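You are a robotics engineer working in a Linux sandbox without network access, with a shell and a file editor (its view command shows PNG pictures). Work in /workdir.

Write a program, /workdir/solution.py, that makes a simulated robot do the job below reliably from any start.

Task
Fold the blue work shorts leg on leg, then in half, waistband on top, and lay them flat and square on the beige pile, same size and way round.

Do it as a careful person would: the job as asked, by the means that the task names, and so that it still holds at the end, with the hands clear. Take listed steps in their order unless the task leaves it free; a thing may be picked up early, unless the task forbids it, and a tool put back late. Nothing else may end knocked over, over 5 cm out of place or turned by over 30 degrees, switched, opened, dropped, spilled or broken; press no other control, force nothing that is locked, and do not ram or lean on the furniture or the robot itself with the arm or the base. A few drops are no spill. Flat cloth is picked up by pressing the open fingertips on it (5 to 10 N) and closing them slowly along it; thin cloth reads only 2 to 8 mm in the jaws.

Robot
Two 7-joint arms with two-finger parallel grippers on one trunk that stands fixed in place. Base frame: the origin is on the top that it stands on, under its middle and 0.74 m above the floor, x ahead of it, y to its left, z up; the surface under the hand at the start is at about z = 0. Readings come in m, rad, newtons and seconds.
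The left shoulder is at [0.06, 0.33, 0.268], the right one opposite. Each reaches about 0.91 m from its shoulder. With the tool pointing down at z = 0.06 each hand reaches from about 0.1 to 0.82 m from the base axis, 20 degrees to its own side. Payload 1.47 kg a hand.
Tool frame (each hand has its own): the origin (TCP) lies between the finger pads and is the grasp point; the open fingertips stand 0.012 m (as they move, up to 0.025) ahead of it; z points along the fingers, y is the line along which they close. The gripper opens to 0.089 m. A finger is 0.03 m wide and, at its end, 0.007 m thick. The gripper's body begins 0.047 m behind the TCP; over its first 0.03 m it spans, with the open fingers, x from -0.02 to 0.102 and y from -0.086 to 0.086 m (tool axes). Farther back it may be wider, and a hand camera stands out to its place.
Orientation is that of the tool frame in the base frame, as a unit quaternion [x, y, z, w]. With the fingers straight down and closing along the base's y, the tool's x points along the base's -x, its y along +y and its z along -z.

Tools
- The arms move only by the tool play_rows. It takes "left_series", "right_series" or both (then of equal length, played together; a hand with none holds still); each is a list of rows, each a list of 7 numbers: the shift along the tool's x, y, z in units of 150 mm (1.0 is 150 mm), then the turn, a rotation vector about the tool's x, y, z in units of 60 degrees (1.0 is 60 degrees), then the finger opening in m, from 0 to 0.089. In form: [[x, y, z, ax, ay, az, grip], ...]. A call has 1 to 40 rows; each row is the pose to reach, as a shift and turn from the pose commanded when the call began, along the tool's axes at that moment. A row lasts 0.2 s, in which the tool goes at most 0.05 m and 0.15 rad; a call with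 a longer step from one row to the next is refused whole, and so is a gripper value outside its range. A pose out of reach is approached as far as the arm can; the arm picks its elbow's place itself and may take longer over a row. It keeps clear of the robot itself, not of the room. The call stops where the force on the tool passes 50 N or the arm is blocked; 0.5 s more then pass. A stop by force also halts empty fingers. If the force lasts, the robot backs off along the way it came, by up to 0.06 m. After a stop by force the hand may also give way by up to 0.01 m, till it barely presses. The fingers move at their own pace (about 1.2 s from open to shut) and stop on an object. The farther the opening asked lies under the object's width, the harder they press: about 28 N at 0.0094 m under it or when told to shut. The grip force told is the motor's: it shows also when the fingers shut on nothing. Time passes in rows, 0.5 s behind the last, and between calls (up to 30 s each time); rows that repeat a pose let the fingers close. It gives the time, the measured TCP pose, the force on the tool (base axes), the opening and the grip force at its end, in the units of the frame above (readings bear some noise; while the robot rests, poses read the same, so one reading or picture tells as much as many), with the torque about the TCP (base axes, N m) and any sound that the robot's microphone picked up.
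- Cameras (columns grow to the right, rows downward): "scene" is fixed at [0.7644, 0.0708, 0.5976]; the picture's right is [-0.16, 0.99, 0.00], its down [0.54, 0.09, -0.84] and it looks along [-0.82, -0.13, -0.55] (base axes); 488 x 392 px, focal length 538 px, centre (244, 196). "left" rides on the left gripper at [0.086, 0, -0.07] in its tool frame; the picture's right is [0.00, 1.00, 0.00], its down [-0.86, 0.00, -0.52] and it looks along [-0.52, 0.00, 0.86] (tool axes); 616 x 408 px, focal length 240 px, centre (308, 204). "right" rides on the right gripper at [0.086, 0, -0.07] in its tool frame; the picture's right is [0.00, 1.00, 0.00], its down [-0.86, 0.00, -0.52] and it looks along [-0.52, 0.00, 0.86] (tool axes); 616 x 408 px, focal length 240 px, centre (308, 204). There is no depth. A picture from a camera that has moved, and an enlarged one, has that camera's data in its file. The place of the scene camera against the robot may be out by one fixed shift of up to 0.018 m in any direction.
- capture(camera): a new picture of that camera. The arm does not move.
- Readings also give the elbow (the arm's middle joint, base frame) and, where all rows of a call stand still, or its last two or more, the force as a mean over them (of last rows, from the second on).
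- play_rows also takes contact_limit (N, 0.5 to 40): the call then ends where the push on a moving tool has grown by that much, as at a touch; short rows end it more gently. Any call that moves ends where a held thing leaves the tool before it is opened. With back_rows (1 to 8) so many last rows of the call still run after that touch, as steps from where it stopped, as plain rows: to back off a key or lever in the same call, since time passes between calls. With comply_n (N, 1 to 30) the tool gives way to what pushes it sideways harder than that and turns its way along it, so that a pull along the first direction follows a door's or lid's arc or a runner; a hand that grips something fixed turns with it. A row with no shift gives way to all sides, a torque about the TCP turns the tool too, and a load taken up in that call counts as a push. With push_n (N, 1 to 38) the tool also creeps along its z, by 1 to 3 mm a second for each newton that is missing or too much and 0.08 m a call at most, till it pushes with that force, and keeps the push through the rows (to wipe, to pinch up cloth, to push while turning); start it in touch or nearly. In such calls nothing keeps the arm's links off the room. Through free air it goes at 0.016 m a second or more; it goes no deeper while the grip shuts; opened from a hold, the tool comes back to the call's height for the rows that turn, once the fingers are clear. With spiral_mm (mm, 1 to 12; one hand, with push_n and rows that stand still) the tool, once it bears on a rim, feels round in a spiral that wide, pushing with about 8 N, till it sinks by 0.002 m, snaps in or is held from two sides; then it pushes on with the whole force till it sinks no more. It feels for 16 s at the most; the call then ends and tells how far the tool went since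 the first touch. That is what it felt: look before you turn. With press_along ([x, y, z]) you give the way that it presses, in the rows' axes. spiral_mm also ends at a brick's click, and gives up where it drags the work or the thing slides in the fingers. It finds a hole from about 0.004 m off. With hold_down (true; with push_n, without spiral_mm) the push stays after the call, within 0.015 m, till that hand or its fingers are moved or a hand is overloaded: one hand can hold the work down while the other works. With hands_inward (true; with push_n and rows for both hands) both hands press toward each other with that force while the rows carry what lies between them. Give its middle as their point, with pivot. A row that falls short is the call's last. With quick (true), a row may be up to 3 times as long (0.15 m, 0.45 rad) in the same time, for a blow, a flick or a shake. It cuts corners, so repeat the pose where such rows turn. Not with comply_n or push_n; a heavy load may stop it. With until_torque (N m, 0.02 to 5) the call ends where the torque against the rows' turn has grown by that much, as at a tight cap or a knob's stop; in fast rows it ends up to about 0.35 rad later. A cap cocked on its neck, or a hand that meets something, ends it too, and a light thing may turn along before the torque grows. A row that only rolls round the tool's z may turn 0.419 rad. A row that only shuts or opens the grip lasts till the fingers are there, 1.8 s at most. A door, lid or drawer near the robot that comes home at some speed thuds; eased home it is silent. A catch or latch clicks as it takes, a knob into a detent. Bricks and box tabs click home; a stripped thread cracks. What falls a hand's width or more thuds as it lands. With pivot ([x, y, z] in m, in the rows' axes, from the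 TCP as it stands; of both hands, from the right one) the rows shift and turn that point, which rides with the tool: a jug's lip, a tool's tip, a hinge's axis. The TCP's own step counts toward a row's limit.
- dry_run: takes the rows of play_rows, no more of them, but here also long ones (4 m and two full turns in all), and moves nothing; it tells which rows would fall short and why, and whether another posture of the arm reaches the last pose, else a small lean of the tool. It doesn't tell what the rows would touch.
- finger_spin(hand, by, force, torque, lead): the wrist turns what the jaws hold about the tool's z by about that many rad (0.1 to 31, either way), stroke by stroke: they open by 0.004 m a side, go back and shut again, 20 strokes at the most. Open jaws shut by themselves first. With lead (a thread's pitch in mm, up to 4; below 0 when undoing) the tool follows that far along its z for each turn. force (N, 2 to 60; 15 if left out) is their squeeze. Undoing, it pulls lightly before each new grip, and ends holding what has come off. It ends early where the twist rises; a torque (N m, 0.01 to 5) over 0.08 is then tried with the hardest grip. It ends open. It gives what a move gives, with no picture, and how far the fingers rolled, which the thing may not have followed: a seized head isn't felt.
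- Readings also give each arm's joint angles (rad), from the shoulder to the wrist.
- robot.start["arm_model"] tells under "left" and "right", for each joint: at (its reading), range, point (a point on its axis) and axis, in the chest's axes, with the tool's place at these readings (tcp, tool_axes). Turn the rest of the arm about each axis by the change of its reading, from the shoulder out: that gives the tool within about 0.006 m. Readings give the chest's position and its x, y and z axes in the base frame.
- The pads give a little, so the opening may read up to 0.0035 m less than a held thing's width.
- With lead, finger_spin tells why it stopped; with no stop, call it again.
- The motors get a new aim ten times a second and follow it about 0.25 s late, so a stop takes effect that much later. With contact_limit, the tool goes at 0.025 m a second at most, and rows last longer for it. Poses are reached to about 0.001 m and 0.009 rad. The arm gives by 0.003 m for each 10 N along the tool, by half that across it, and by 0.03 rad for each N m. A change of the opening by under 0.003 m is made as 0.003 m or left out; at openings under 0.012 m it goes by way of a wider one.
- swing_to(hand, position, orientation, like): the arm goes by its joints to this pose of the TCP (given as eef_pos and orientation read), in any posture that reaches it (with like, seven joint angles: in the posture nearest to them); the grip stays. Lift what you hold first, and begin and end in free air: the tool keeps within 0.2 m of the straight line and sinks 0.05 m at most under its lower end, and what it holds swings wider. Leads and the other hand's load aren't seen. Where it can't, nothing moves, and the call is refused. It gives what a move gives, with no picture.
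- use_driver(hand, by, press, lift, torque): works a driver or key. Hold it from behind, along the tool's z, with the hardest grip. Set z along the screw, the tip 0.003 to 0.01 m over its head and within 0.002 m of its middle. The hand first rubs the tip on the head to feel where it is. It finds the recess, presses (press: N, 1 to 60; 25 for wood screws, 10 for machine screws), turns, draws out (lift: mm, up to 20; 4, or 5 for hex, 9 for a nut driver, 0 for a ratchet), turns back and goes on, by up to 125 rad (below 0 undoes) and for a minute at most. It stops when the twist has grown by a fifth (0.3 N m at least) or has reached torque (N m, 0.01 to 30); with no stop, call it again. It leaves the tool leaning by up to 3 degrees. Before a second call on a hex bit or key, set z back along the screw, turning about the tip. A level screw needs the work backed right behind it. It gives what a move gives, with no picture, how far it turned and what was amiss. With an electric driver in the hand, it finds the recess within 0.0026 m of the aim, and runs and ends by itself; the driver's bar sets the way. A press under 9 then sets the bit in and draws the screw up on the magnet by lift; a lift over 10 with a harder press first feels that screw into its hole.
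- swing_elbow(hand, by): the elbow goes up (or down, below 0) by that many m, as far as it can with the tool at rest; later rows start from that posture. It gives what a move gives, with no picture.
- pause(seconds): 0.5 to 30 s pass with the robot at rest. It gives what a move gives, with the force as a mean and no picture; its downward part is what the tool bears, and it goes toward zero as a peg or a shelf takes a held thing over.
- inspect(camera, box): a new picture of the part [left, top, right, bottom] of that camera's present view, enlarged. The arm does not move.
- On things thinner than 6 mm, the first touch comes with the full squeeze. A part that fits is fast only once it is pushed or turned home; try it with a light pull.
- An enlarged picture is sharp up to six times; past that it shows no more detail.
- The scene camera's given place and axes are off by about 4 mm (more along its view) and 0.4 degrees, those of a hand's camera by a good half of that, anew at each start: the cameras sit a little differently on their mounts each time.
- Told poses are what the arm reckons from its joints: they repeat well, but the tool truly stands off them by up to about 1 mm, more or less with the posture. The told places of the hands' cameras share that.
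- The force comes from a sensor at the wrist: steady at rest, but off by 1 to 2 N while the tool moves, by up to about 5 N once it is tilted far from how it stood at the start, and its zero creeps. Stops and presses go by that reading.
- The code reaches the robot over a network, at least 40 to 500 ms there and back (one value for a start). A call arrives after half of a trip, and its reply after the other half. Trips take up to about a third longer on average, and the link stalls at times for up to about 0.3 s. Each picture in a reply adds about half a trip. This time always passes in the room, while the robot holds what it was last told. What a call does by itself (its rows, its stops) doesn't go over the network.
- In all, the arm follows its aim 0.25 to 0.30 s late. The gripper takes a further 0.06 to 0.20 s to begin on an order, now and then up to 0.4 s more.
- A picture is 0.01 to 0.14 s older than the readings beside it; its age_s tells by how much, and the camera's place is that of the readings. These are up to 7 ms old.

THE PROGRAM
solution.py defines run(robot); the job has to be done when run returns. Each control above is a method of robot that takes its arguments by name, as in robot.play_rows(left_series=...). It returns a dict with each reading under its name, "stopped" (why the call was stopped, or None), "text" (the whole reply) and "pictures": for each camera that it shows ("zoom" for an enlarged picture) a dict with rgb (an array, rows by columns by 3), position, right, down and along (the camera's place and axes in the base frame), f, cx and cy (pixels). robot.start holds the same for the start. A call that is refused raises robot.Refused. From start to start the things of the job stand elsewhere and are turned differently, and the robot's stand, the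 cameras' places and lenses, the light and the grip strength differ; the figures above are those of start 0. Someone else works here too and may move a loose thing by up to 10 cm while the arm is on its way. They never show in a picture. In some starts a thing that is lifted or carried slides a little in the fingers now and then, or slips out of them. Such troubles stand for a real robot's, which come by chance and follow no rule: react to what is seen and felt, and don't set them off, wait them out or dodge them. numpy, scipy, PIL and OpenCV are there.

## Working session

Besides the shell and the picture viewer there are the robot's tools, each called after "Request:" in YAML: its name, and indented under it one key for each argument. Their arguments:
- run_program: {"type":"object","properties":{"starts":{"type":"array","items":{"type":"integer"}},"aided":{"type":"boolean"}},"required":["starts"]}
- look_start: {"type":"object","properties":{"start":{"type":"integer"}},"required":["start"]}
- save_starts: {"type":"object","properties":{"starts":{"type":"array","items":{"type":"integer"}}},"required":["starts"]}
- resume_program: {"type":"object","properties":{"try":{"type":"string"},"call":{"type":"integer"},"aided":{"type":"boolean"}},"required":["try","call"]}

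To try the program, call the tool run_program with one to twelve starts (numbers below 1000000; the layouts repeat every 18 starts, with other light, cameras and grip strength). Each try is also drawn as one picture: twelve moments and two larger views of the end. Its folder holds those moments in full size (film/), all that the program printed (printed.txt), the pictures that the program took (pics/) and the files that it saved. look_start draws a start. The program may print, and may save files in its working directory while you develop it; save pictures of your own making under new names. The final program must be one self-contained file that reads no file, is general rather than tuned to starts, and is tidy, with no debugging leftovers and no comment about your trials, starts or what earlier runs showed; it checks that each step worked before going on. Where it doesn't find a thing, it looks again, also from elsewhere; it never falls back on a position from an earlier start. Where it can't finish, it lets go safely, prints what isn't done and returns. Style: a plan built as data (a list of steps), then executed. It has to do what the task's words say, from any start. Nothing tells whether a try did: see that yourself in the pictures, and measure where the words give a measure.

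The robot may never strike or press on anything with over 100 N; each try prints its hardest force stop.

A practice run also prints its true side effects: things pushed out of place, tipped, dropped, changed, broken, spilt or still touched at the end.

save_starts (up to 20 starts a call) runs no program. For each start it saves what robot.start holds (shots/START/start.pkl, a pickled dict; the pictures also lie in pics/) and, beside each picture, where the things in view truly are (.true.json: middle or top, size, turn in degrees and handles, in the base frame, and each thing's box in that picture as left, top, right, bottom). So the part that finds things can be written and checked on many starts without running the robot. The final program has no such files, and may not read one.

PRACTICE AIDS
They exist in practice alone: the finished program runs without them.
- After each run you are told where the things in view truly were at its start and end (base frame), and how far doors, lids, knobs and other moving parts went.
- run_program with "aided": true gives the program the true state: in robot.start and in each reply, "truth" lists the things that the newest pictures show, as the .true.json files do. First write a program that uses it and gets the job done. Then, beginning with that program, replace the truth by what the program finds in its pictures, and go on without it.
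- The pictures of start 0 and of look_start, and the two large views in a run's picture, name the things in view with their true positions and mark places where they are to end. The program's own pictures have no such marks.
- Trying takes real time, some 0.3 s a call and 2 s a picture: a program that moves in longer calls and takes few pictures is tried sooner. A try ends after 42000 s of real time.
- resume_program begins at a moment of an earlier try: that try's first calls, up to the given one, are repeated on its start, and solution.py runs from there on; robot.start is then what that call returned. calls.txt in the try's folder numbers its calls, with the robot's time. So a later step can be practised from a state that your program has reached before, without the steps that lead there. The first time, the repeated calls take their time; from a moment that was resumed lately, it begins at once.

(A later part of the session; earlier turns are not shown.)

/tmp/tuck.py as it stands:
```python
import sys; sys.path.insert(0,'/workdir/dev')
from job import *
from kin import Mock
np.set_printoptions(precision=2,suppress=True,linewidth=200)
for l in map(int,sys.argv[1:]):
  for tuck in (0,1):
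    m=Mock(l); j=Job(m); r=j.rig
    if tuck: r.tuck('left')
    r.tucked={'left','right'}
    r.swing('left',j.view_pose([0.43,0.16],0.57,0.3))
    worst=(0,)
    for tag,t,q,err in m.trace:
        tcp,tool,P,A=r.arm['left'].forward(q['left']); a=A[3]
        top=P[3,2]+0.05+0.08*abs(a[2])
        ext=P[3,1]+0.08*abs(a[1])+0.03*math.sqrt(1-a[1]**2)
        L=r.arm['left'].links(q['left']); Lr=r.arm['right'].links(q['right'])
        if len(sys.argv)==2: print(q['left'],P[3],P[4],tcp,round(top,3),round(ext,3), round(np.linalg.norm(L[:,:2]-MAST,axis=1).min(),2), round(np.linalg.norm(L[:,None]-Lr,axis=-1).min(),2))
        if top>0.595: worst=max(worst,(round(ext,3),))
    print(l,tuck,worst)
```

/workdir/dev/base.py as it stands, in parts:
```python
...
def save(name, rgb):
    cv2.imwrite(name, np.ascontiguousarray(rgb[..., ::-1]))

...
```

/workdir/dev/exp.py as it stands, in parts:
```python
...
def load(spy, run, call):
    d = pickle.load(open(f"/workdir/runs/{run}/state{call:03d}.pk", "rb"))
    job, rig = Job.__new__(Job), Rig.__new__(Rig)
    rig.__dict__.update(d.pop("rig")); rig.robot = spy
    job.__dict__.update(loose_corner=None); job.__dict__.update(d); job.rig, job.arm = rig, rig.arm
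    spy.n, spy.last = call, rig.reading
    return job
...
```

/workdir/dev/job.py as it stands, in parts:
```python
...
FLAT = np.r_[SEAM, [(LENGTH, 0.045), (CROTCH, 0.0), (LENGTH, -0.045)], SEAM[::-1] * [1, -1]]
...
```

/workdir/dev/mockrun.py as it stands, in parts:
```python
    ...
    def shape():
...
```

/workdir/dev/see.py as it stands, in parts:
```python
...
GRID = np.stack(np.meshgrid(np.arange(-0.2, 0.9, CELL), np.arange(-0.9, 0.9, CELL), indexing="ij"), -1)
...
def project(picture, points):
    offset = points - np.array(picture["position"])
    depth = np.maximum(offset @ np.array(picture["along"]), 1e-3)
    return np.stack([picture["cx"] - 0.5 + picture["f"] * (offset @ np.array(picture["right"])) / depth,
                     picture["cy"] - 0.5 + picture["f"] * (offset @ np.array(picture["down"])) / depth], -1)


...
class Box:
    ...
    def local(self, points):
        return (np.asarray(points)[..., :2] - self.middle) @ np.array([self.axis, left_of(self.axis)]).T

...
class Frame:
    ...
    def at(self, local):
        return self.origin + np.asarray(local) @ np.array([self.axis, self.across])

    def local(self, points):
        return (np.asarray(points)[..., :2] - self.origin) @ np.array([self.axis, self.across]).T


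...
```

```bash
cd /workdir; head -40 runs/016_start169/log.txt | cut -c1-260; python3 /tmp/tuck.py 169; python3 /tmp/tuck.py 169 61 79 65 10 162 164 1 16
```

```text
[0 t0.0] == look_round
[1 t2.6]   . swing_to  l p[ 0.342 -0.007  0.392] F[-0.2, 0.1, -0.1] w0.0888 q[ 0.65 -0.18  0.19  1.77  0.05  1.47 -1.73] stopped (left hand): the arm was blocked (forearm on something outside); the commanded pose is now the measured one
[1 t2.6]   .. the left forearm leant on something, up to 63 N | hardest press of base, trunk or arm so far: 48 N
[1 t2.6] TROUBLE stopped (left hand): the arm was blocked (forearm on something outside); the commanded pose is now the measured one
[1 t2.6] == recover
[1 t2.6] == look_round
[2 t4.7]   . swing_to  l p[ 0.344 -0.008  0.391] F[-0.1, 0.2, 0.0] w0.0888 q[ 0.64 -0.18  0.2   1.78  0.05  1.46 -1.61] stopped (left hand): the arm was blocked (forearm on something outside); the commanded pose is now the measured one
[2 t4.7]   .. the left forearm leant on something, up to 42 N | hardest press of base, trunk or arm so far: 48 N
[2 t4.7] TROUBLE stopped (left hand): the arm was blocked (forearm on something outside); the commanded pose is now the measured one
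[2 t4.7] == recover
[2 t4.7] == look_round
[3 t6.0]   . swing_to  l p[0.35  0.002 0.398] F[0.0, -0.4, -0.4] w0.0888 q[ 0.62 -0.19  0.19  1.78  0.06  1.47 -1.52] stopped (left hand): the arm was blocked (forearm on something outside); the commanded pose is now the measured one
[3 t6.0]   .. the left forearm leant on something, up to 47 N | hardest press of base, trunk or arm so far: 48 N
[3 t6.0] TROUBLE stopped (left hand): the arm was blocked (forearm on something outside); the commanded pose is now the measured one
[3 t6.0] == recover
[3 t6.0] == look_round
[4 t7.2]   . swing_to  l p[0.35  0.004 0.397] F[0.0, -0.1, -0.1] w0.0888 q[ 0.61 -0.19  0.19  1.78  0.06  1.48 -1.47] stopped (left hand): the arm was blocked (forearm on something outside); the commanded pose is now the measured one
[4 t7.2]   .. the left forearm leant on something, up to 47 N | hardest press of base, trunk or arm so far: 48 N
[4 t7.2] TROUBLE stopped (left hand): the arm was blocked (forearm on something outside); the commanded pose is now the measured one
[4 t7.2] == recover
[4 t7.2] == look_round
[5 t8.5]   . swing_to  l p[0.35  0.006 0.396] F[-0.1, 0.2, -0.1] w0.0888 q[ 0.61 -0.19  0.19  1.78  0.06  1.48 -1.42] stopped (left hand): the arm was blocked (forearm on something outside); the commanded pose is now the measured one
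[5 t8.5]   .. the left forearm leant on something, up to 48 N | hardest press of base, trunk or arm so far: 48 N
[5 t8.5] TROUBLE stopped (left hand): the arm was blocked (forearm on something outside); the commanded pose is now the measured one
[5 t8.5] == recover
[5 t8.5] == look_round
[6 t9.7]   . swing_to  l p[0.35  0.008 0.394] F[-0.2, 0.2, 0.1] w0.0888 q[ 0.6  -0.19  0.19  1.78  0.06  1.48 -1.37] stopped (left hand): the arm was blocked (forearm on something outside); the commanded pose is now the measured one
[6 t9.7]   .. the left forearm leant on something, up to 47 N | hardest press of base, trunk or arm so far: 48 N
[6 t9.7] TROUBLE stopped (left hand): the arm was blocked (forearm on something outside); the commanded pose is now the measured one
[6 t9.7] == recover
[6 t9.7] == look_round
[7 t10.9]   . swing_to  l p[0.35  0.008 0.393] F[0.2, -0.1, 0.0] w0.0888 q[ 0.6  -0.19  0.2   1.78  0.07  1.49 -1.33] stopped (left hand): the arm was blocked (forearm on something outside); the commanded pose is now the measured one
[7 t10.9]   .. the left forearm leant on something, up to 47 N | hardest press of base, trunk or arm so far: 48 N
[7 t10.9] TROUBLE stopped (left hand): the arm was blocked (forearm on something outside); the commanded pose is now the measured one
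[7 t10.9] == recover
[7 t10.9] == look_round
[8 t12.1]   . swing_to  l p[0.35  0.011 0.39 ] F[-0.1, 0.1, 0.2] w0.0888 q[ 0.59 -0.19  0.2   1.78  0.07  1.49 -1.28] stopped (left hand): the arm was blocked (forearm on something outside); the commanded pose is now the measured one
[8 t12.1]   .. the left forearm leant on something, up to 50 N | hardest press of base, trunk or arm so far: 48 N
[8 t12.1] TROUBLE stopped (left hand): the arm was blocked (forearm on something outside); the commanded pose is now the measured one
[8 t12.1] == recover
[ 0.73 -0.15  0.15  1.76  0.03  1.49 -1.95] [0.06 0.32 0.57] [0.28 0.05 0.63] [ 0.33 -0.02  0.38] 0.617 0.392 0.27 0.37
[ 0.62 -0.2   0.19  1.77  0.06  1.5  -1.71] [0.05 0.33 0.57] [0.28 0.08 0.64] [0.34 0.01 0.4 ] 0.619 0.404 0.27 0.39
[ 0.5  -0.26  0.23  1.78  0.08  1.51 -1.47] [0.03 0.33 0.56] [0.28 0.1  0.66] [0.35 0.03 0.42] 0.619 0.412 0.28 0.42
[ 0.39 -0.32  0.27  1.8   0.11  1.52 -1.23] [0.01 0.33 0.56] [0.28 0.13 0.67] [0.36 0.05 0.43] 0.619 0.416 0.28 0.44
[ 0.27 -0.38  0.31  1.81  0.13  1.52 -1.  ] [-0.    0.33  0.56] [0.27 0.14 0.68] [0.36 0.08 0.45] 0.618 0.415 0.28 0.45
[ 0.16 -0.44  0.35  1.83  0.16  1.53 -0.76] [-0.02  0.32  0.55] [0.26 0.16 0.68] [0.37 0.1  0.46] 0.616 0.409 0.28 0.47
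[ 0.05 -0.5   0.39  1.84  0.18  1.54 -0.52] [-0.04  0.31  0.55] [0.25 0.17 0.69] [0.37 0.11 0.47] 0.613 0.4 0.27 0.48
[-0.07 -0.55  0.43  1.85  0.21  1.54 -0.28] [-0.05  0.3   0.54] [0.24 0.17 0.69] [0.37 0.13 0.47] 0.61 0.386 0.26 0.47
[-0.18 -0.61  0.47  1.87  0.24  1.55 -0.04] [-0.06  0.28  0.53] [0.23 0.18 0.69] [0.37 0.15 0.48] 0.606 0.368 0.25 0.47
[-0.3  -0.67  0.51  1.88  0.26  1.56  0.2 ] [-0.07  0.26  0.53] [0.22 0.18 0.69] [0.37 0.16 0.48] 0.6 0.348 0.24 0.45
169 0 (np.float64(0.416),)
[ 0.73 -0.15  0.15  1.76  0.03  1.49 -1.95] [0.06 0.32 0.57] [0.28 0.05 0.63] [ 0.33 -0.02  0.38] 0.617 0.392 0.27 0.37
[ 0.62 -0.2   0.19  1.77  0.06  1.5  -1.71] [0.05 0.33 0.57] [0.28 0.08 0.64] [0.34 0.01 0.4 ] 0.619 0.404 0.27 0.39
[ 0.5  -0.26  0.23  1.78  0.08  1.51 -1.47] [0.03 0.33 0.56] [0.28 0.1  0.66] [0.35 0.03 0.42] 0.619 0.412 0.28 0.42
[ 0.39 -0.32  0.27  1.8   0.11  1.52 -1.23] [0.01 0.33 0.56] [0.28 0.13 0.67] [0.36 0.05 0.43] 0.619 0.416 0.28 0.44
[ 0.27 -0.38  0.31  1.81  0.13  1.52 -1.  ] [-0.    0.33  0.56] [0.27 0.14 0.68] [0.36 0.08 0.45] 0.618 0.415 0.28 0.45
[ 0.16 -0.44  0.35  1.83  0.16  1.53 -0.76] [-0.02  0.32  0.55] [0.26 0.16 0.68] [0.37 0.1  0.46] 0.616 0.409 0.28 0.47
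[ 0.05 -0.5   0.39  1.84  0.18  1.54 -0.52] [-0.04  0.31  0.55] [0.25 0.17 0.69] [0.37 0.11 0.47] 0.613 0.4 0.27 0.48
[-0.07 -0.55  0.43  1.85  0.21  1.54 -0.28] [-0.05  0.3   0.54] [0.24 0.17 0.69] [0.37 0.13 0.47] 0.61 0.386 0.26 0.47
[-0.18 -0.61  0.47  1.87  0.24  1.55 -0.04] [-0.06  0.28  0.53] [0.23 0.18 0.69] [0.37 0.15 0.48] 0.606 0.368 0.25 0.47
[-0.3  -0.67  0.51  1.88  0.26  1.56  0.2 ] [-0.07  0.26  0.53] [0.22 0.18 0.69] [0.37 0.16 0.48] 0.6 0.348 0.24 0.45
169 1 (np.float64(0.416),)
169 0 (np.float64(0.416),)
169 1 (np.float64(0.416),)
61 0 (np.float64(0.415),)
61 1 (np.float64(0.415),)
79 0 (np.float64(0.408),)
79 1 (np.float64(0.356),)
65 0 (np.float64(0.408),)
65 1 (np.float64(0.356),)
10 0 (np.float64(0.413),)
10 1 (np.float64(0.413),)
162 0 (np.float64(0.441),)
162 1 (np.float64(0.441),)
164 0 (np.float64(0.453),)
164 1 (np.float64(0.453),)
1 0 (np.float64(0.417),)
1 1 (np.float64(0.417),)
16 0 (np.float64(0.445),)
16 1 (np.float64(0.445),)
```

```bash
cd /workdir; for s in 162 164 165 166 178; do echo == $s; ls runs/016_start$s | grep -E "t_pile|pile" | tr '\n' ' '; echo; grep -v "\]   \.\|\] pic\|tip1\|survey\|stretch\|\] end" runs/016_start$s/log.txt | sed -n '/fold_legs/,$p' | cut -c1-230; done; cat dev/zoom.py
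```

```text
== 162
s090_scene_pile.pkl s090_scene_pile.png s097_left_pile.pkl s097_left_pile.png s098_right_pile.pkl s098_right_pile.png 
[63 t122.8] == fold_legs
[63 t122.8] corner [ 0.001 -0.187]
[63 t122.8] corner [0.006 0.187]
[66 t131.7] pinch {'left': (array([0.552, 0.276, 0.028]), array([-0.9, -0.8,  6.8]), np.float64(4.8999999999999995))}
[73 t142.4] hem [ 0.229 -0.248] [0.465 0.281] [0.267 0.239]
[77 t151.5] pinch {'left': (array([0.333, 0.299, 0.027]), array([-0.2, -0.8,  7.3]), np.float64(3.0))}
[85 t166.8] strip 0.003479491549619963 (array([-0.014,  0.004]), np.float64(-0.07661782273702356))
[85 t166.8] == fold_onto_pile
[85 t166.8] edges 0.0002744790388156241 0.26385388735411786 [0.262 0.256] 0.2561238691905444
[88 t176.9] pinch {'left': (array([0.356, 0.064, 0.03 ]), array([-1.2, -0.5, 10.2]), np.float64(10.6)), 'right': (array([ 0.377, -0.135,  0.032]), array([-1.9, -0.5,  9.8]), np.float64(9.9))}
[89 t180.2] hang 0.860596543024458
[91 t184.1] there 1.6048890344590312
[93 t190.2] == check_result
[98 t196.3] fit 0.005151752357424101 0.07231875 0.00433125
[98 t196.3] result [ 0.004  0.013 -0.01   0.004]
== 164
s087_scene_pile.pkl s087_scene_pile.png s094_right_pile.pkl s094_right_pile.png s095_left_pile.pkl s095_left_pile.png 
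[60 t122.4] == fold_legs
[60 t122.4] corner [ 0.006 -0.183]
[60 t122.4] corner [0.018 0.187]
[64 t132.4] pinch {'right': (array([ 0.132, -0.083,  0.028]), array([1.5, 1. , 6.9]), np.float64(8.8))}
[72 t146.2] hem [ 0.263 -0.246] [0.465 0.293] [0.267 0.259]
[75 t159.8] pinch {'right': (array([ 0.276, -0.288,  0.029]), array([0.3, 1.4, 7.5]), np.float64(4.0))}
[82 t174.1] strip 0.003169169629187031 (array([-0.004,  0.008]), np.float64(-0.06379690850393827))
[82 t174.1] == fold_onto_pile
[82 t174.1] edges 0.006998845750598082 0.27033709088742086 [0.254 0.268] 0.2683104744426706
[85 t184.5] pinch {'left': (array([0.578, 0.047, 0.03 ]), array([ 1.4, -1.4,  8.7]), np.float64(9.9)), 'right': (array([ 0.432, -0.099,  0.031]), array([0.3, 1.2, 8.6]), np.float64(9.9))}
[86 t187.8] hang 0.17821187154553772
[88 t193.2] there 0.1356691394511166
[90 t199.5] == check_result
[95 t205.9] fit 0.005279793886074293 0.0733125 0.00171875
[95 t205.9] result [ 0.017  0.018 -0.005  0.012]
== 165
s099_scene_pile.pkl s099_scene_pile.png s108_right_pile.pkl s108_right_pile.png s109_left_pile.pkl s109_left_pile.png 
[72 t151.7] == fold_legs
[72 t151.7] corner [ 0.003 -0.179]
[72 t151.7] corner [0.017 0.189]
[75 t161.8] pinch {'right': (array([ 0.202, -0.46 ,  0.031]), array([0.3, 0.5, 7.2]), np.float64(7.9))}
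[82 t174.6] hem [ 0.239 -0.246] [0.465 0.302] [0.267 0.262]
[86 t185.4] pinch {'right': (array([ 0.424, -0.528,  0.027]), array([0. , 0.8, 6.9]), np.float64(4.3))}
[94 t201.4] strip 0.0024424428441556147 (array([-0.004,  0.009]), np.float64(-0.041851307133128124))
[94 t201.4] == fold_onto_pile
[94 t201.4] edges 0.003843455254193683 0.26713298859432866 [0.26  0.264] 0.2641749770707442
[97 t212.9] pinch {'left': (array([ 0.454, -0.073,  0.029]), array([ 1.3, -1. ,  8.7]), np.float64(9.700000000000001)), 'right': (array([ 0.444, -0.279,  0.03 ]), array([ 1.1, -0.8, 10.1]), np.float64(10.4))}
[98 t216.4] hang 0.3783379952487931
[100 t221.3] there 0.3401404315703215
[104 t232.5] == check_result
[109 t239.7] fit 0.006890825810628032 0.07575625 0.0006312500000000001
[109 t239.7] result [ 0.016  0.016 -0.02   0.009]
== 166
s095_scene_pile.pkl s095_scene_pile.png s103_right_pile.pkl s103_right_pile.png s104_left_pile.pkl s104_left_pile.png 
[68 t136.1] == fold_legs
[68 t136.1] corner [ 0.002 -0.185]
[68 t136.1] corner [0.014 0.188]
[71 t143.8] pinch {'right': (array([ 0.261, -0.373,  0.03 ]), array([1.1, 2.4, 9.4]), np.float64(7.2))}
[78 t154.0] hem [ 0.248 -0.246] [0.465 0.294] [0.267 0.257]
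[82 t163.8] pinch {'right': (array([ 0.49 , -0.433,  0.027]), array([-0.3,  1.5,  6.5]), np.float64(3.6))}
[90 t178.9] strip 0.0032503636626619484 (array([-0.003,  0.006]), np.float64(-0.053279883099235814))
[90 t178.9] == fold_onto_pile
[90 t178.9] edges 0.007315088317062563 0.27036940204577947 [0.257 0.265] 0.2650576099062236
[93 t190.4] pinch {'left': (array([0.517, 0.015, 0.029]), array([ 1.8, -0.5,  7.9]), np.float64(10.8)), 'right': (array([ 0.504, -0.19 ,  0.03 ]), array([ 0.5, -0.4,  9.2]), np.float64(9.2))}
[94 t193.7] hang 0.40249580232030746
[96 t198.2] there 0.3036510812133677
[99 t205.6] == check_result
[104 t211.0] fit 0.0050787985836955605 0.070175 0.0009750000000000001
[104 t211.0] result [ 0.019  0.01  -0.003  0.011]
== 178
s089_scene_pile.pkl s089_scene_pile.png s096_right_pile.pkl s096_right_pile.png s097_left_pile.pkl s097_left_pile.png 
[62 t121.7] == fold_legs
[62 t121.7] corner [ 0.004 -0.176]
[62 t121.7] corner [0.008 0.177]
[65 t135.2] pinch {'right': (array([ 0.267, -0.358,  0.029]), array([0. , 2.9, 6.9]), np.float64(6.1000000000000005))}
[72 t145.3] hem [ 0.197 -0.257] [0.465 0.284] [0.267 0.256]
[76 t155.1] pinch {'right': (array([ 0.462, -0.377,  0.027]), array([-1.5,  1.5,  8.1]), np.float64(3.6))}
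[84 t170.3] strip 0.00330078185364507 (array([-0.014,  0.014]), np.float64(-0.07678013575379383))
[84 t170.3] == fold_onto_pile
[84 t170.3] edges 0.011541824812468321 0.26567538848431715 [0.261 0.263] 0.2631085068871649
[87 t179.5] pinch {'left': (array([0.384, 0.079, 0.03 ]), array([0.5, 0.9, 8.9]), np.float64(10.4)), 'right': (array([ 0.429, -0.111,  0.03 ]), array([0.4, 0.5, 8.9]), np.float64(10.4))}
[88 t182.9] hang 0.682791955029241
[90 t187.9] there 0.32900735830810635
[92 t194.1] == check_result
[97 t199.6] fit 0.005860569101983019 0.07453125000000001 0.000375
[97 t199.6] result [ 0.012  0.018 -0.008  0.001]
import sys,glob,pickle,json; sys.path.insert(0,'/workdir/dev')
from see import *
# usage: zoom.py height half cols file... : top views about the cloth, in the pile's true frame when it lies on the pile
z,half,cols=float(sys.argv[1]),float(sys.argv[2]),int(sys.argv[3]); ims=[]; N=int(min(650,1950/cols))
for f in sum((sorted(glob.glob('/workdir/runs/'+g+'*.pkl')) for g in sys.argv[4:]),[]):
    p=pickle.load(open(f,'rb')); d=f.rsplit('/',1)[0]
    truth=list(p.get('truth') or [])
    for g in sorted(glob.glob(d+'/s*.pkl'))[::-1]:
        if any('beige' in t['name'] for t in truth) and any('blue' in t['name'] for t in truth): break
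        if g<=f or z>0.02: truth+=pickle.load(open(g,'rb')).get('truth') or []
    P=[t for t in truth if 'beige' in t['name'] and t['centre'][2]>0.02]; B=[t for t in truth if 'blue' in t['name']]
    if z>0.02 and not P: P=[t for g in glob.glob(f"/workdir/shots/{int(d.split('start')[1].split('_')[0])%18}/pics/*.true.json") for t in json.load(open(g))['things'] if 'beige' in t['name'] and t['centre'][2]>0.02]
    if z>0.02: F=Frame(P[0]['centre'][:2],math.radians(P[0]['yaw']-90))
    elif B: F=Frame(B[0]['centre'][:2],0.0)
    else:
        W=colours(p)[0]; m=largest(from_above(p,W,z)<-0.45); F=Frame(GRID[m].mean(0),0.0)
    r=2*half/N; u=half-r*np.arange(N); W=F.at(np.stack(np.meshgrid(u,u,indexing='ij'),-1))
    px=project(p,np.dstack([W,np.full(W.shape[:2],z)])).astype(np.float32)
    im=cv2.remap(np.asarray(p['rgb']),px,None,cv2.INTER_CUBIC); im=np.clip(im*(210/np.percentile(im[...,2],90)),0,255).astype(np.uint8)
    pix=lambda q:((half-F.local(np.array(q)))/r)[...,::-1].astype(np.int32)
    if z>0.02: cv2.polylines(im,[pix(F.at(np.array([[1,1],[1,-1],[-1,-1],[-1,1]])*[0.139,0.1585]))],True,(255,0,0),1)
    if B:
        for c,n in zip(B[0]['own_corners']+[B[0]['neck']],'HHWWN'): cv2.circle(im,tuple(map(int,pix(c))),2,(255,0,0),-1); cv2.putText(im,n,tuple(map(int,pix(c))),0,0.5,(255,255,0),1)
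        if z>0.02: cv2.polylines(im,[pix(B[0]['corners'])],True,(0,255,0),1); print(f,'corners',np.round(F.local(np.array(B[0]['corners'])),3).tolist(),'top',B[0]['top_z'],'open',B[0]['lies_open'],[k for k in B[0]])
    cv2.putText(im,f.split('runs/')[1][:-4],(4,16),0,0.5,(255,0,0),2); ims.append(im)
ims+=[0*ims[0]]*(-len(ims)%cols)
cv2.imwrite('/tmp/m.png',np.vstack([np.hstack(ims[i:i+cols]) for i in range(0,len(ims),cols)])[...,::-1])
```

```bash
cd /workdir; python3 dev/zoom.py 0.045 0.22 3 016_start162/s098 016_start164/s095 016_start165/s109 016_start166/s104 016_start178/s097; cat shots/0/pics/*scene*.true.json | head -150 | tr -d ' \n' | cut -c1-2500; echo; tail -5 runs/016_start164/printed.txt; ls runs/016_start164 | grep -v "^s"
```

```text
/workdir/runs/016_start162/s098_right_pile.pkl corners [[0.145, 0.08], [0.022, 0.145], [-0.15, -0.149], [0.093, -0.188]] top 0.083 open 0.3 ['name', 'centre', 'corners', 'top_z', 'own_corners', 'lies_open', 'neck']
/workdir/runs/016_start164/s095_left_pile.pkl corners [[0.144, -0.143], [0.138, 0.117], [-0.045, 0.17], [-0.111, -0.16]] top 0.069 open 0.31 ['name', 'centre', 'corners', 'top_z', 'own_corners', 'lies_open', 'neck']
/workdir/runs/016_start165/s109_left_pile.pkl corners [[0.138, -0.155], [0.136, 0.122], [-0.051, 0.154], [-0.106, -0.176]] top 0.071 open 0.31 ['name', 'centre', 'corners', 'top_z', 'own_corners', 'lies_open', 'neck']
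/workdir/runs/016_start166/s104_left_pile.pkl corners [[0.148, 0.111], [-0.045, 0.174], [-0.109, -0.158], [0.139, -0.141]] top 0.074 open 0.31 ['name', 'centre', 'corners', 'top_z', 'own_corners', 'lies_open', 'neck']
/workdir/runs/016_start178/s097_left_pile.pkl corners [[0.135, 0.13], [-0.05, 0.15], [-0.115, -0.16], [0.145, -0.143]] top 0.073 open 0.31 ['name', 'centre', 'corners', 'top_z', 'own_corners', 'lies_open', 'neck']
{"time_s":0.0,"things":[{"name":"blueworkshorts","centre":[0.244,-0.018,0.027],"corners":[[0.086,-0.032,0.002],[0.335,-0.189,0.006],[0.39,-0.1,0.002],[0.248,0.134,0.028]],"top_z":0.085,"own_corners":[[0.284,-0.059,0.002],[0.29,0.065,0.001],[0.288,0.008,0.013],[0.333,-0.027,0.001]],"lies_open":0.24,"neck":[0.282,0.12,0.034],"box":[88,256,341,392]},{"name":"foldedbeigeworkshorts","centre":[0.309,-0.406,0.024],"size":[0.317,0.278,0.016],"yaw":-91.0,"tilt":0,"foot_top_z":[0.016,0.032],"box":[0,261,92,392]},{"name":"foldedbeigeworkshorts","centre":[0.301,-0.406,0.008],"size":[0.317,0.278,0.016],"yaw":-94.0,"tilt":0,"foot_top_z":[-0.003,0.018],"box":[26,286,98,392]}]}

87 s: lay them flat by the waistband
122 s: fold leg on leg
174 s: fold them in half and lay them on the pile
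200 s: check that they lie square on the pile
Done: the shorts lie folded on the pile.
calls.txt
film
film.png
log.txt
pics
printed.txt
```

View /tmp/m.png

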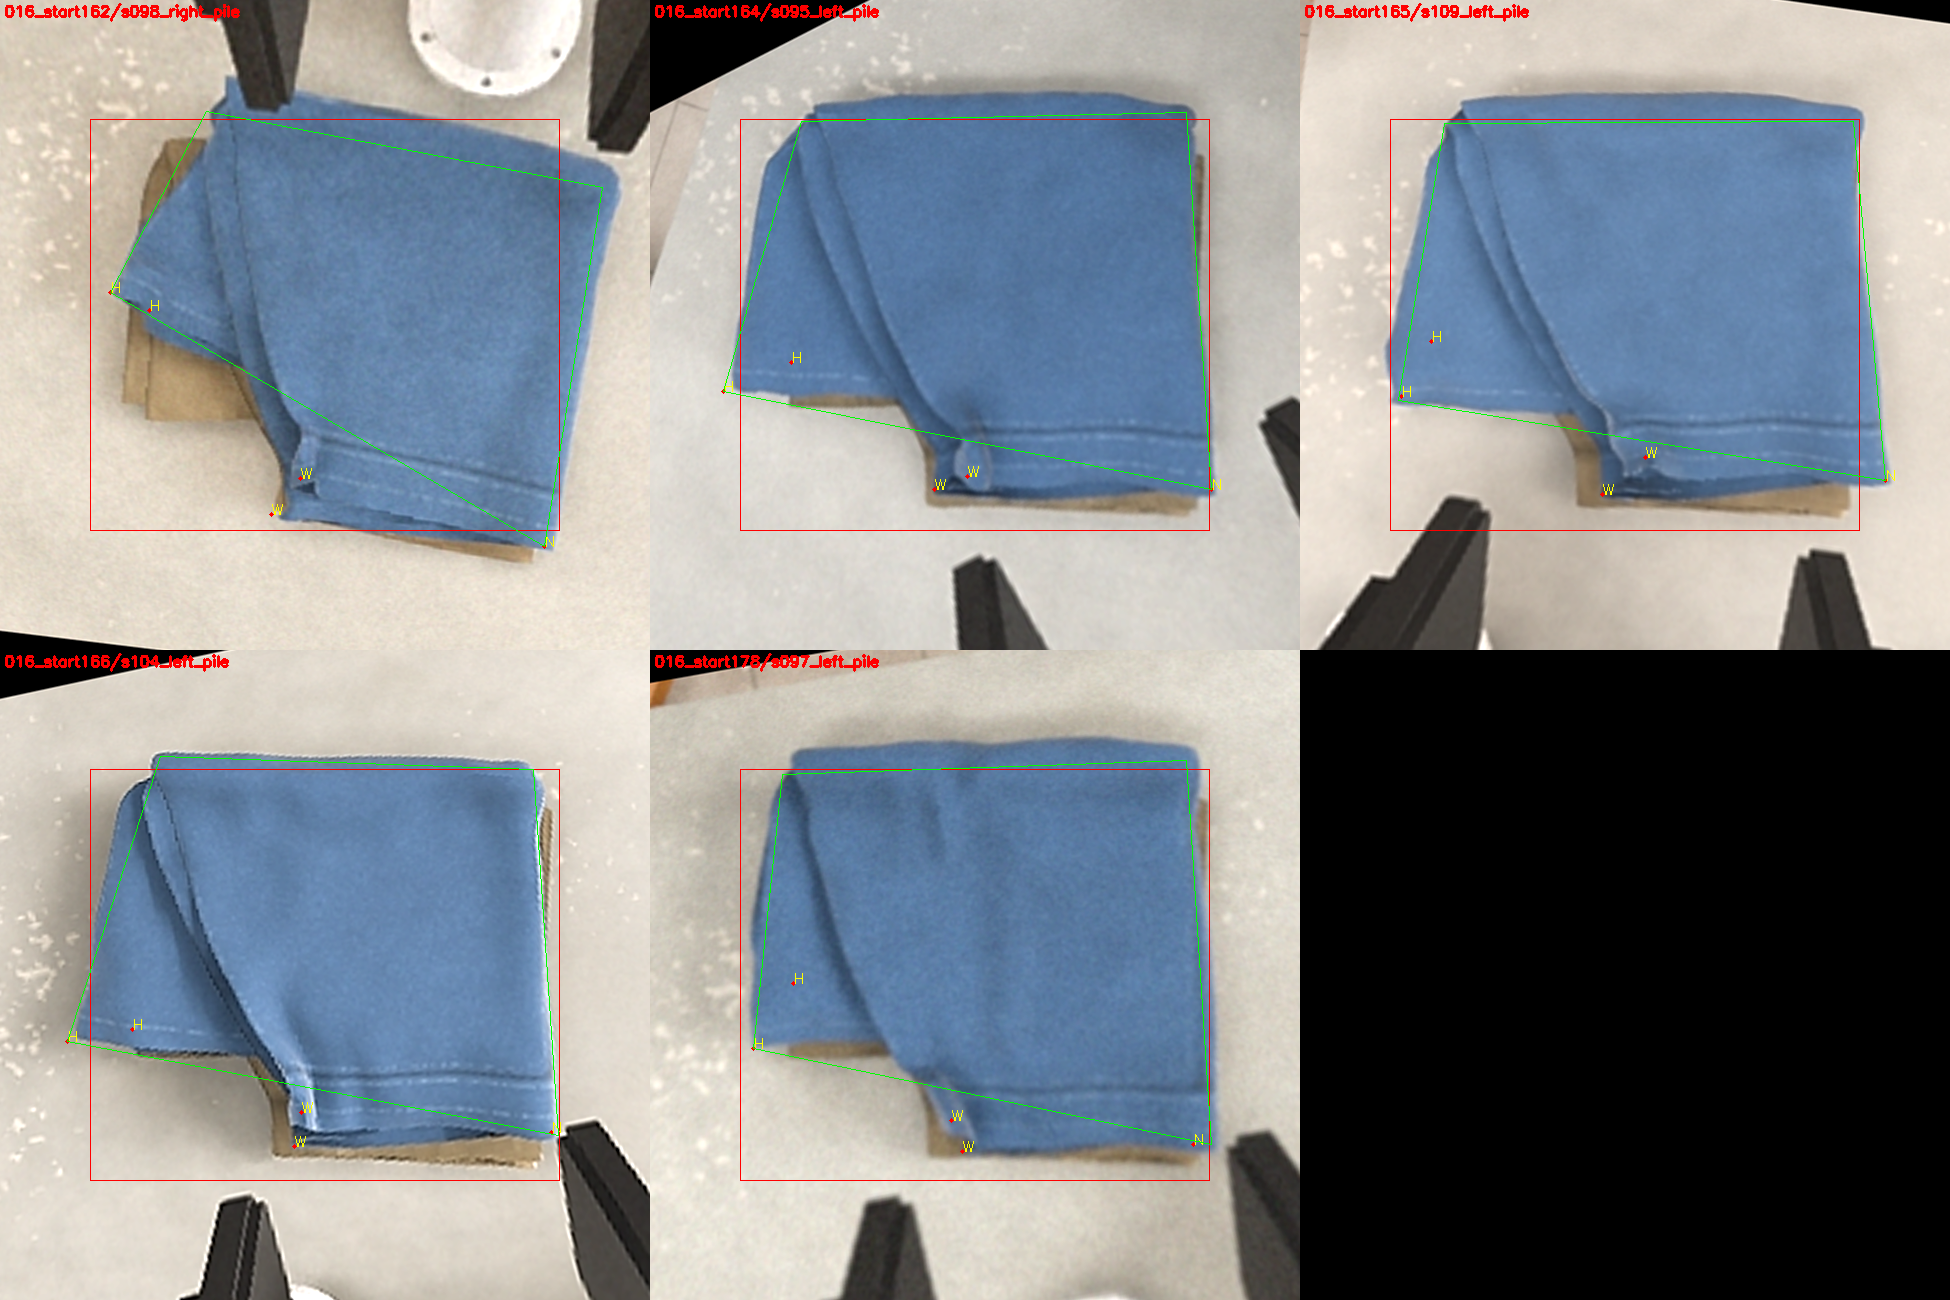

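```bash
cd /workdir; ls runs/016_start164/film runs/016_start164/pics | tr '\n' ' '; python3 - <<'E'
from PIL import Image
import glob
ims=[]
for s in (164,165,166,178):
    im=Image.open(f'/workdir/runs/016_start{s}/film.png'); print(im.size)
    ims.append(im)
E
```

```text
runs/016_start164/film: 00_0s.png 01_20s.png 02_33s.png 03_49s.png 04_66s.png 05_84s.png 06_97s.png 07_113s.png 08_137s.png 09_168s.png 10_188s.png 11_206s.png  runs/016_start164/pics: 000_left.json 000_left.png 000_right.json 000_right.png 000_scene.json 000_scene.png 004_left.json 004_left.png 005_right.json 005_right.png 016_left.json 016_left.png 018_left.json 018_left.png 020_left.json 020_left.png 029_right.json 029_right.png 032_right.json 032_right.png 034_right.json 034_right.png 056_right.json 056_right.png 057_left.json 057_left.png 068_scene.json 068_scene.png 078_right.json 078_right.png 079_left.json 079_left.png 093_right.json 093_right.png 094_left.json 094_left.png 105_right.json 105_right.png 106_left.json 106_left.png 113_scene.json 113_scene.png 121_right.json 121_right.png 122_left.json 122_left.png (1280, 1000)
(1280, 1000)
(1280, 1000)
(1280, 1000)
```

```bash
cd /workdir; python3 - <<'E'
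from PIL import Image
import glob
W=Image.new('RGB',(1280*3//2,1000*3//2))
for i,s in enumerate((164,165,166,178)):
    im=Image.open(f'/workdir/runs/016_start{s}/film.png').crop((0,560,1280,1000)).resize((960,330))
    f=sorted(glob.glob(f'/workdir/runs/016_start{s}/film/*'))[-1]; print(Image.open(f).size)
    W.paste(im,((i%2)*960,(i//2)*330))
    W.paste(Image.open(f).resize((480,400)),(i*480,700))
W.crop((0,0,1920,1100)).save('/tmp/m.png')
E
```

```text
(640, 400)
(640, 400)
(640, 400)
(640, 400)
```

View /tmp/m.png

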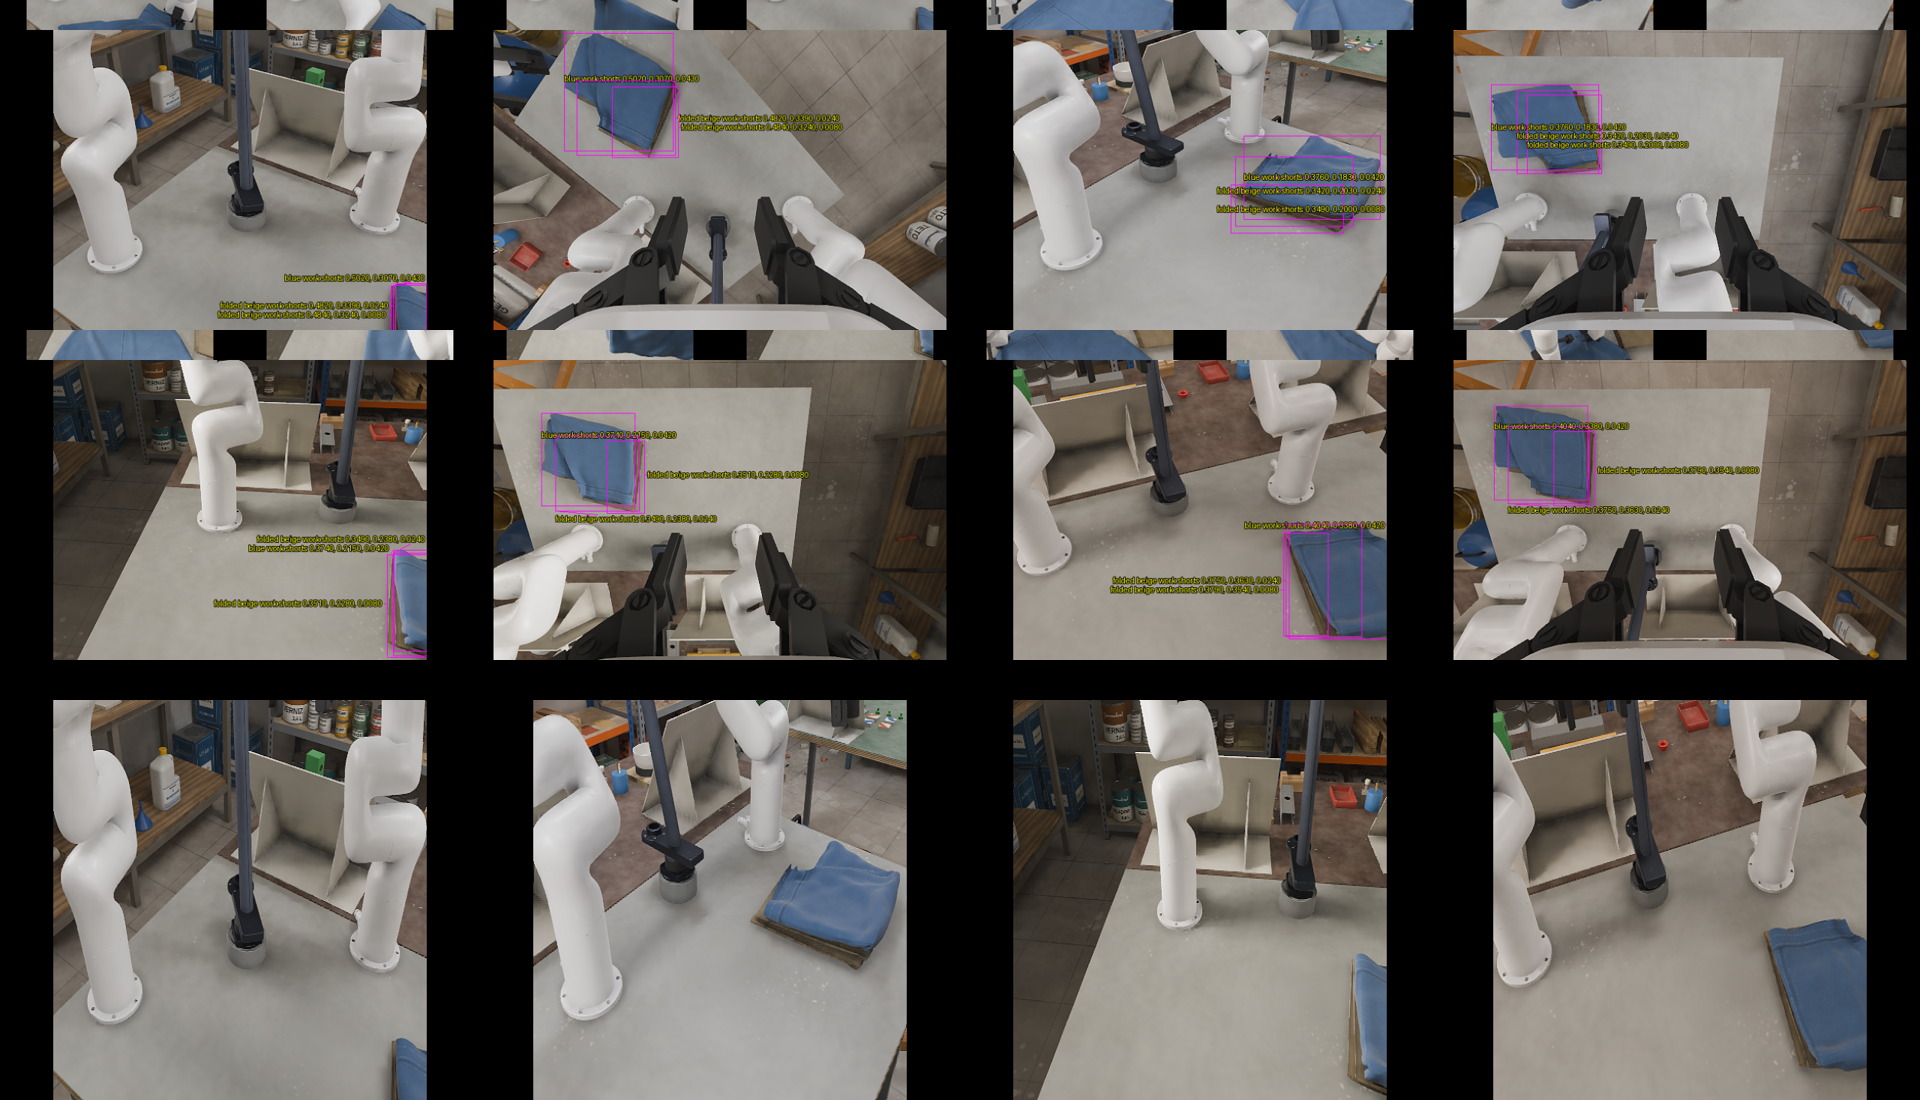

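```bash
cd /workdir; ls runs/016_start164/state*; cat > /tmp/strip.py <<'E'
import sys,glob,pickle; sys.path.insert(0,'/workdir/dev')
from job import *
np.set_printoptions(precision=3,suppress=True,linewidth=200)
ims=[]
for run in sys.argv[1:]:
    d='/workdir/runs/'+run
    sts=[(f,pickle.load(open(f,'rb'))) for f in sorted(glob.glob(d+'/state*.pk'))]
    sts=[(f,s) for f,s in sts if 'shorts' in s][:2]
    F=sts[0][1]['shorts']
    pics=[f for f in sorted(glob.glob(d+'/s*_waist.pkl'))+sorted(glob.glob(d+'/s*_legs.pkl')) if '_'+sts[0][1]['free']+'_' in f][-3:]
    for f in pics:
        p=pickle.load(open(f,'rb')); N=400; r=0.64/N
        u=0.54-r*np.arange(N); w=0.32-r*np.arange(N); W=F.at(np.stack(np.meshgrid(u,w,indexing='ij'),-1))
        px=project(p,np.dstack([W,np.full(W.shape[:2],0.008)])).astype(np.float32)
        im=cv2.remap(np.asarray(p['rgb']),px,None,cv2.INTER_CUBIC); im=np.clip(im*(210/np.percentile(im[...,2],90)),0,255).astype(np.uint8)
        pix=lambda q:(([0.54,0.32]-np.array(q))/r)[...,::-1].astype(np.int32)
        cv2.polylines(im,[pix(FLAT)],True,(255,0,0),1); cv2.polylines(im,[pix([(0,0),(0.3,0)])],True,(255,0,0),1)
        B=[t for t in p.get('truth') or [] if 'blue' in t['name']]
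        if B:
            L=F.local(np.array(B[0]['own_corners']+[B[0]['neck']])); print(f[14:],L.round(3).tolist(),[c[2] for c in B[0]['own_corners']],B[0]['top_z'])
            for c,n in zip(L,'HHWWN'): cv2.circle(im,tuple(map(int,pix(c))),2,(255,255,0),-1)
        cv2.putText(im,f[14:-4],(4,14),0,0.45,(255,0,0),1); ims.append(im)
    m=sts[1][1]['mask']; loc=F.local(GRID[m])
    ss=np.arange(0.02,0.27,0.03)
    cr=np.array([np.percentile(loc[abs(loc[:,0]-s)<0.012,1],0.5) for s in ss]); print(' crease',cr,np.polyfit(ss,cr,1))
    ws=np.arange(0.02,0.18,0.03)
    wa=np.array([np.percentile(loc[abs(loc[:,1]-w)<0.012,0],0.5) for w in ws]); print(' waist',wa,np.polyfit(ws,wa,1))
n=len(ims)//3
cv2.imwrite('/tmp/m.png',np.hstack([np.vstack(ims[3*i:3*i+3]) for i in range(n)])[...,::-1])
E
python3 /tmp/strip.py 016_start162 016_start164 016_start165 016_start166 016_start178
```

```text
runs/016_start164/state043.pk
runs/016_start164/state060.pk
runs/016_start164/state072.pk
runs/016_start164/state082.pk
runs/016_start164/state095.pk
016_start162/s062_left_waist.pkl [[0.398, -0.277], [0.419, 0.281], [0.008, 0.196], [0.005, -0.187], [0.003, 0.002]] [0.012, 0.015, 0.008, 0.007] 0.042
016_start162/s072_left_legs.pkl [[0.228, -0.246], [0.419, 0.281], [-0.002, 0.182], [0.017, 0.165], [-0.003, 0.009]] [0.016, 0.015, 0.004, 0.033] 0.039
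016_start162/s084_left_legs.pkl [[0.462, 0.262], [0.416, 0.284], [-0.003, 0.182], [0.033, 0.184], [-0.004, 0.008]] [0.014, 0.016, 0.004, 0.026] 0.046
 crease [ 0.004  0.001 -0.004 -0.007 -0.009 -0.012 -0.014 -0.015 -0.016] [-0.085  0.004]
 waist [-0.003 -0.004 -0.005 -0.006 -0.001 -0.001] [ 0.016 -0.005]
016_start164/s059_right_waist.pkl [[0.335, -0.266], [0.363, 0.308], [0.021, 0.193], [0.009, -0.186], [-0.005, -0.0]] [-0.151, -0.108, 0.019, 0.016] 0.022
016_start164/s071_right_legs.pkl [[0.261, -0.241], [0.362, 0.307], [0.016, 0.181], [0.021, 0.157], [-0.003, 0.027]] [0.013, -0.104, 0.019, 0.03] 0.044
016_start164/s081_right_legs.pkl [[0.383, 0.27], [0.357, 0.307], [0.017, 0.181], [0.038, 0.189], [-0.001, 0.024]] [-0.094, -0.106, 0.02, 0.026] 0.046
 crease [ 0.011  0.007  0.005  0.002  0.    -0.    -0.001 -0.002 -0.001] [-0.051  0.009]
 waist [-0.003 -0.003 -0.002 -0.001  0.006  0.012] [ 0.097 -0.008]
016_start165/s071_right_waist.pkl [[0.447, -0.285], [0.446, 0.296], [0.018, 0.191], [0.009, -0.185], [-0.006, -0.0]] [-0.046, -0.035, 0.017, 0.015] 0.019
016_start165/s081_right_legs.pkl [[0.237, -0.248], [0.446, 0.295], [0.013, 0.186], [0.051, 0.156], [-0.008, 0.001]] [0.016, -0.033, 0.018, 0.019] 0.037
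016_start165/s093_right_legs.pkl [[0.453, 0.283], [0.443, 0.296], [0.013, 0.185], [0.056, 0.164], [-0.004, 0.008]] [-0.005, -0.037, 0.018, 0.021] 0.041
 crease [0.009 0.009 0.01  0.007 0.008 0.003 0.003 0.001 0.002] [-0.039  0.011]
 waist [-0.001  0.001 -0.002 -0.002  0.002  0.007] [ 0.044 -0.003]
016_start166/s067_right_waist.pkl [[0.386, -0.289], [0.365, 0.301], [0.018, 0.19], [0.008, -0.191], [-0.001, -0.006]] [-0.109, -0.109, 0.015, 0.018] 0.025
016_start166/s077_right_legs.pkl [[0.248, -0.249], [0.363, 0.296], [0.013, 0.178], [0.026, 0.158], [-0.004, 0.026]] [0.014, -0.105, 0.014, 0.027] 0.037
016_start166/s089_right_legs.pkl [[0.393, 0.264], [0.36, 0.304], [0.014, 0.176], [0.045, 0.178], [0.002, 0.02]] [-0.111, -0.106, 0.016, 0.031] 0.047
 crease [ 0.008  0.006  0.002  0.002  0.     0.    -0.001 -0.001  0.002] [-0.031  0.006]
 waist [-0.001  0.001 -0.002 -0.003  0.002  0.009] [ 0.051 -0.004]
016_start178/s061_right_waist.pkl [[0.353, -0.269], [0.466, 0.303], [0.015, 0.192], [0.003, -0.173], [-0.005, 0.002]] [-0.12, 0.002, 0.016, 0.01] 0.021
016_start178/s071_right_legs.pkl [[0.191, -0.26], [0.457, 0.297], [0.007, 0.182], [0.02, 0.15], [-0.013, 0.028]] [0.015, 0.002, 0.015, 0.025] 0.045
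016_start178/s083_right_legs.pkl [[0.448, 0.275], [0.457, 0.299], [0.007, 0.182], [0.025, 0.189], [-0.014, 0.027]] [0.026, 0.002, 0.015, 0.033] 0.041
 crease [0.013 0.009 0.008 0.005 0.003 0.004 0.004 0.005 0.006] [-0.028  0.01 ]
 waist [-0.011 -0.01  -0.007 -0.008 -0.003  0.002] [ 0.08  -0.014]
```

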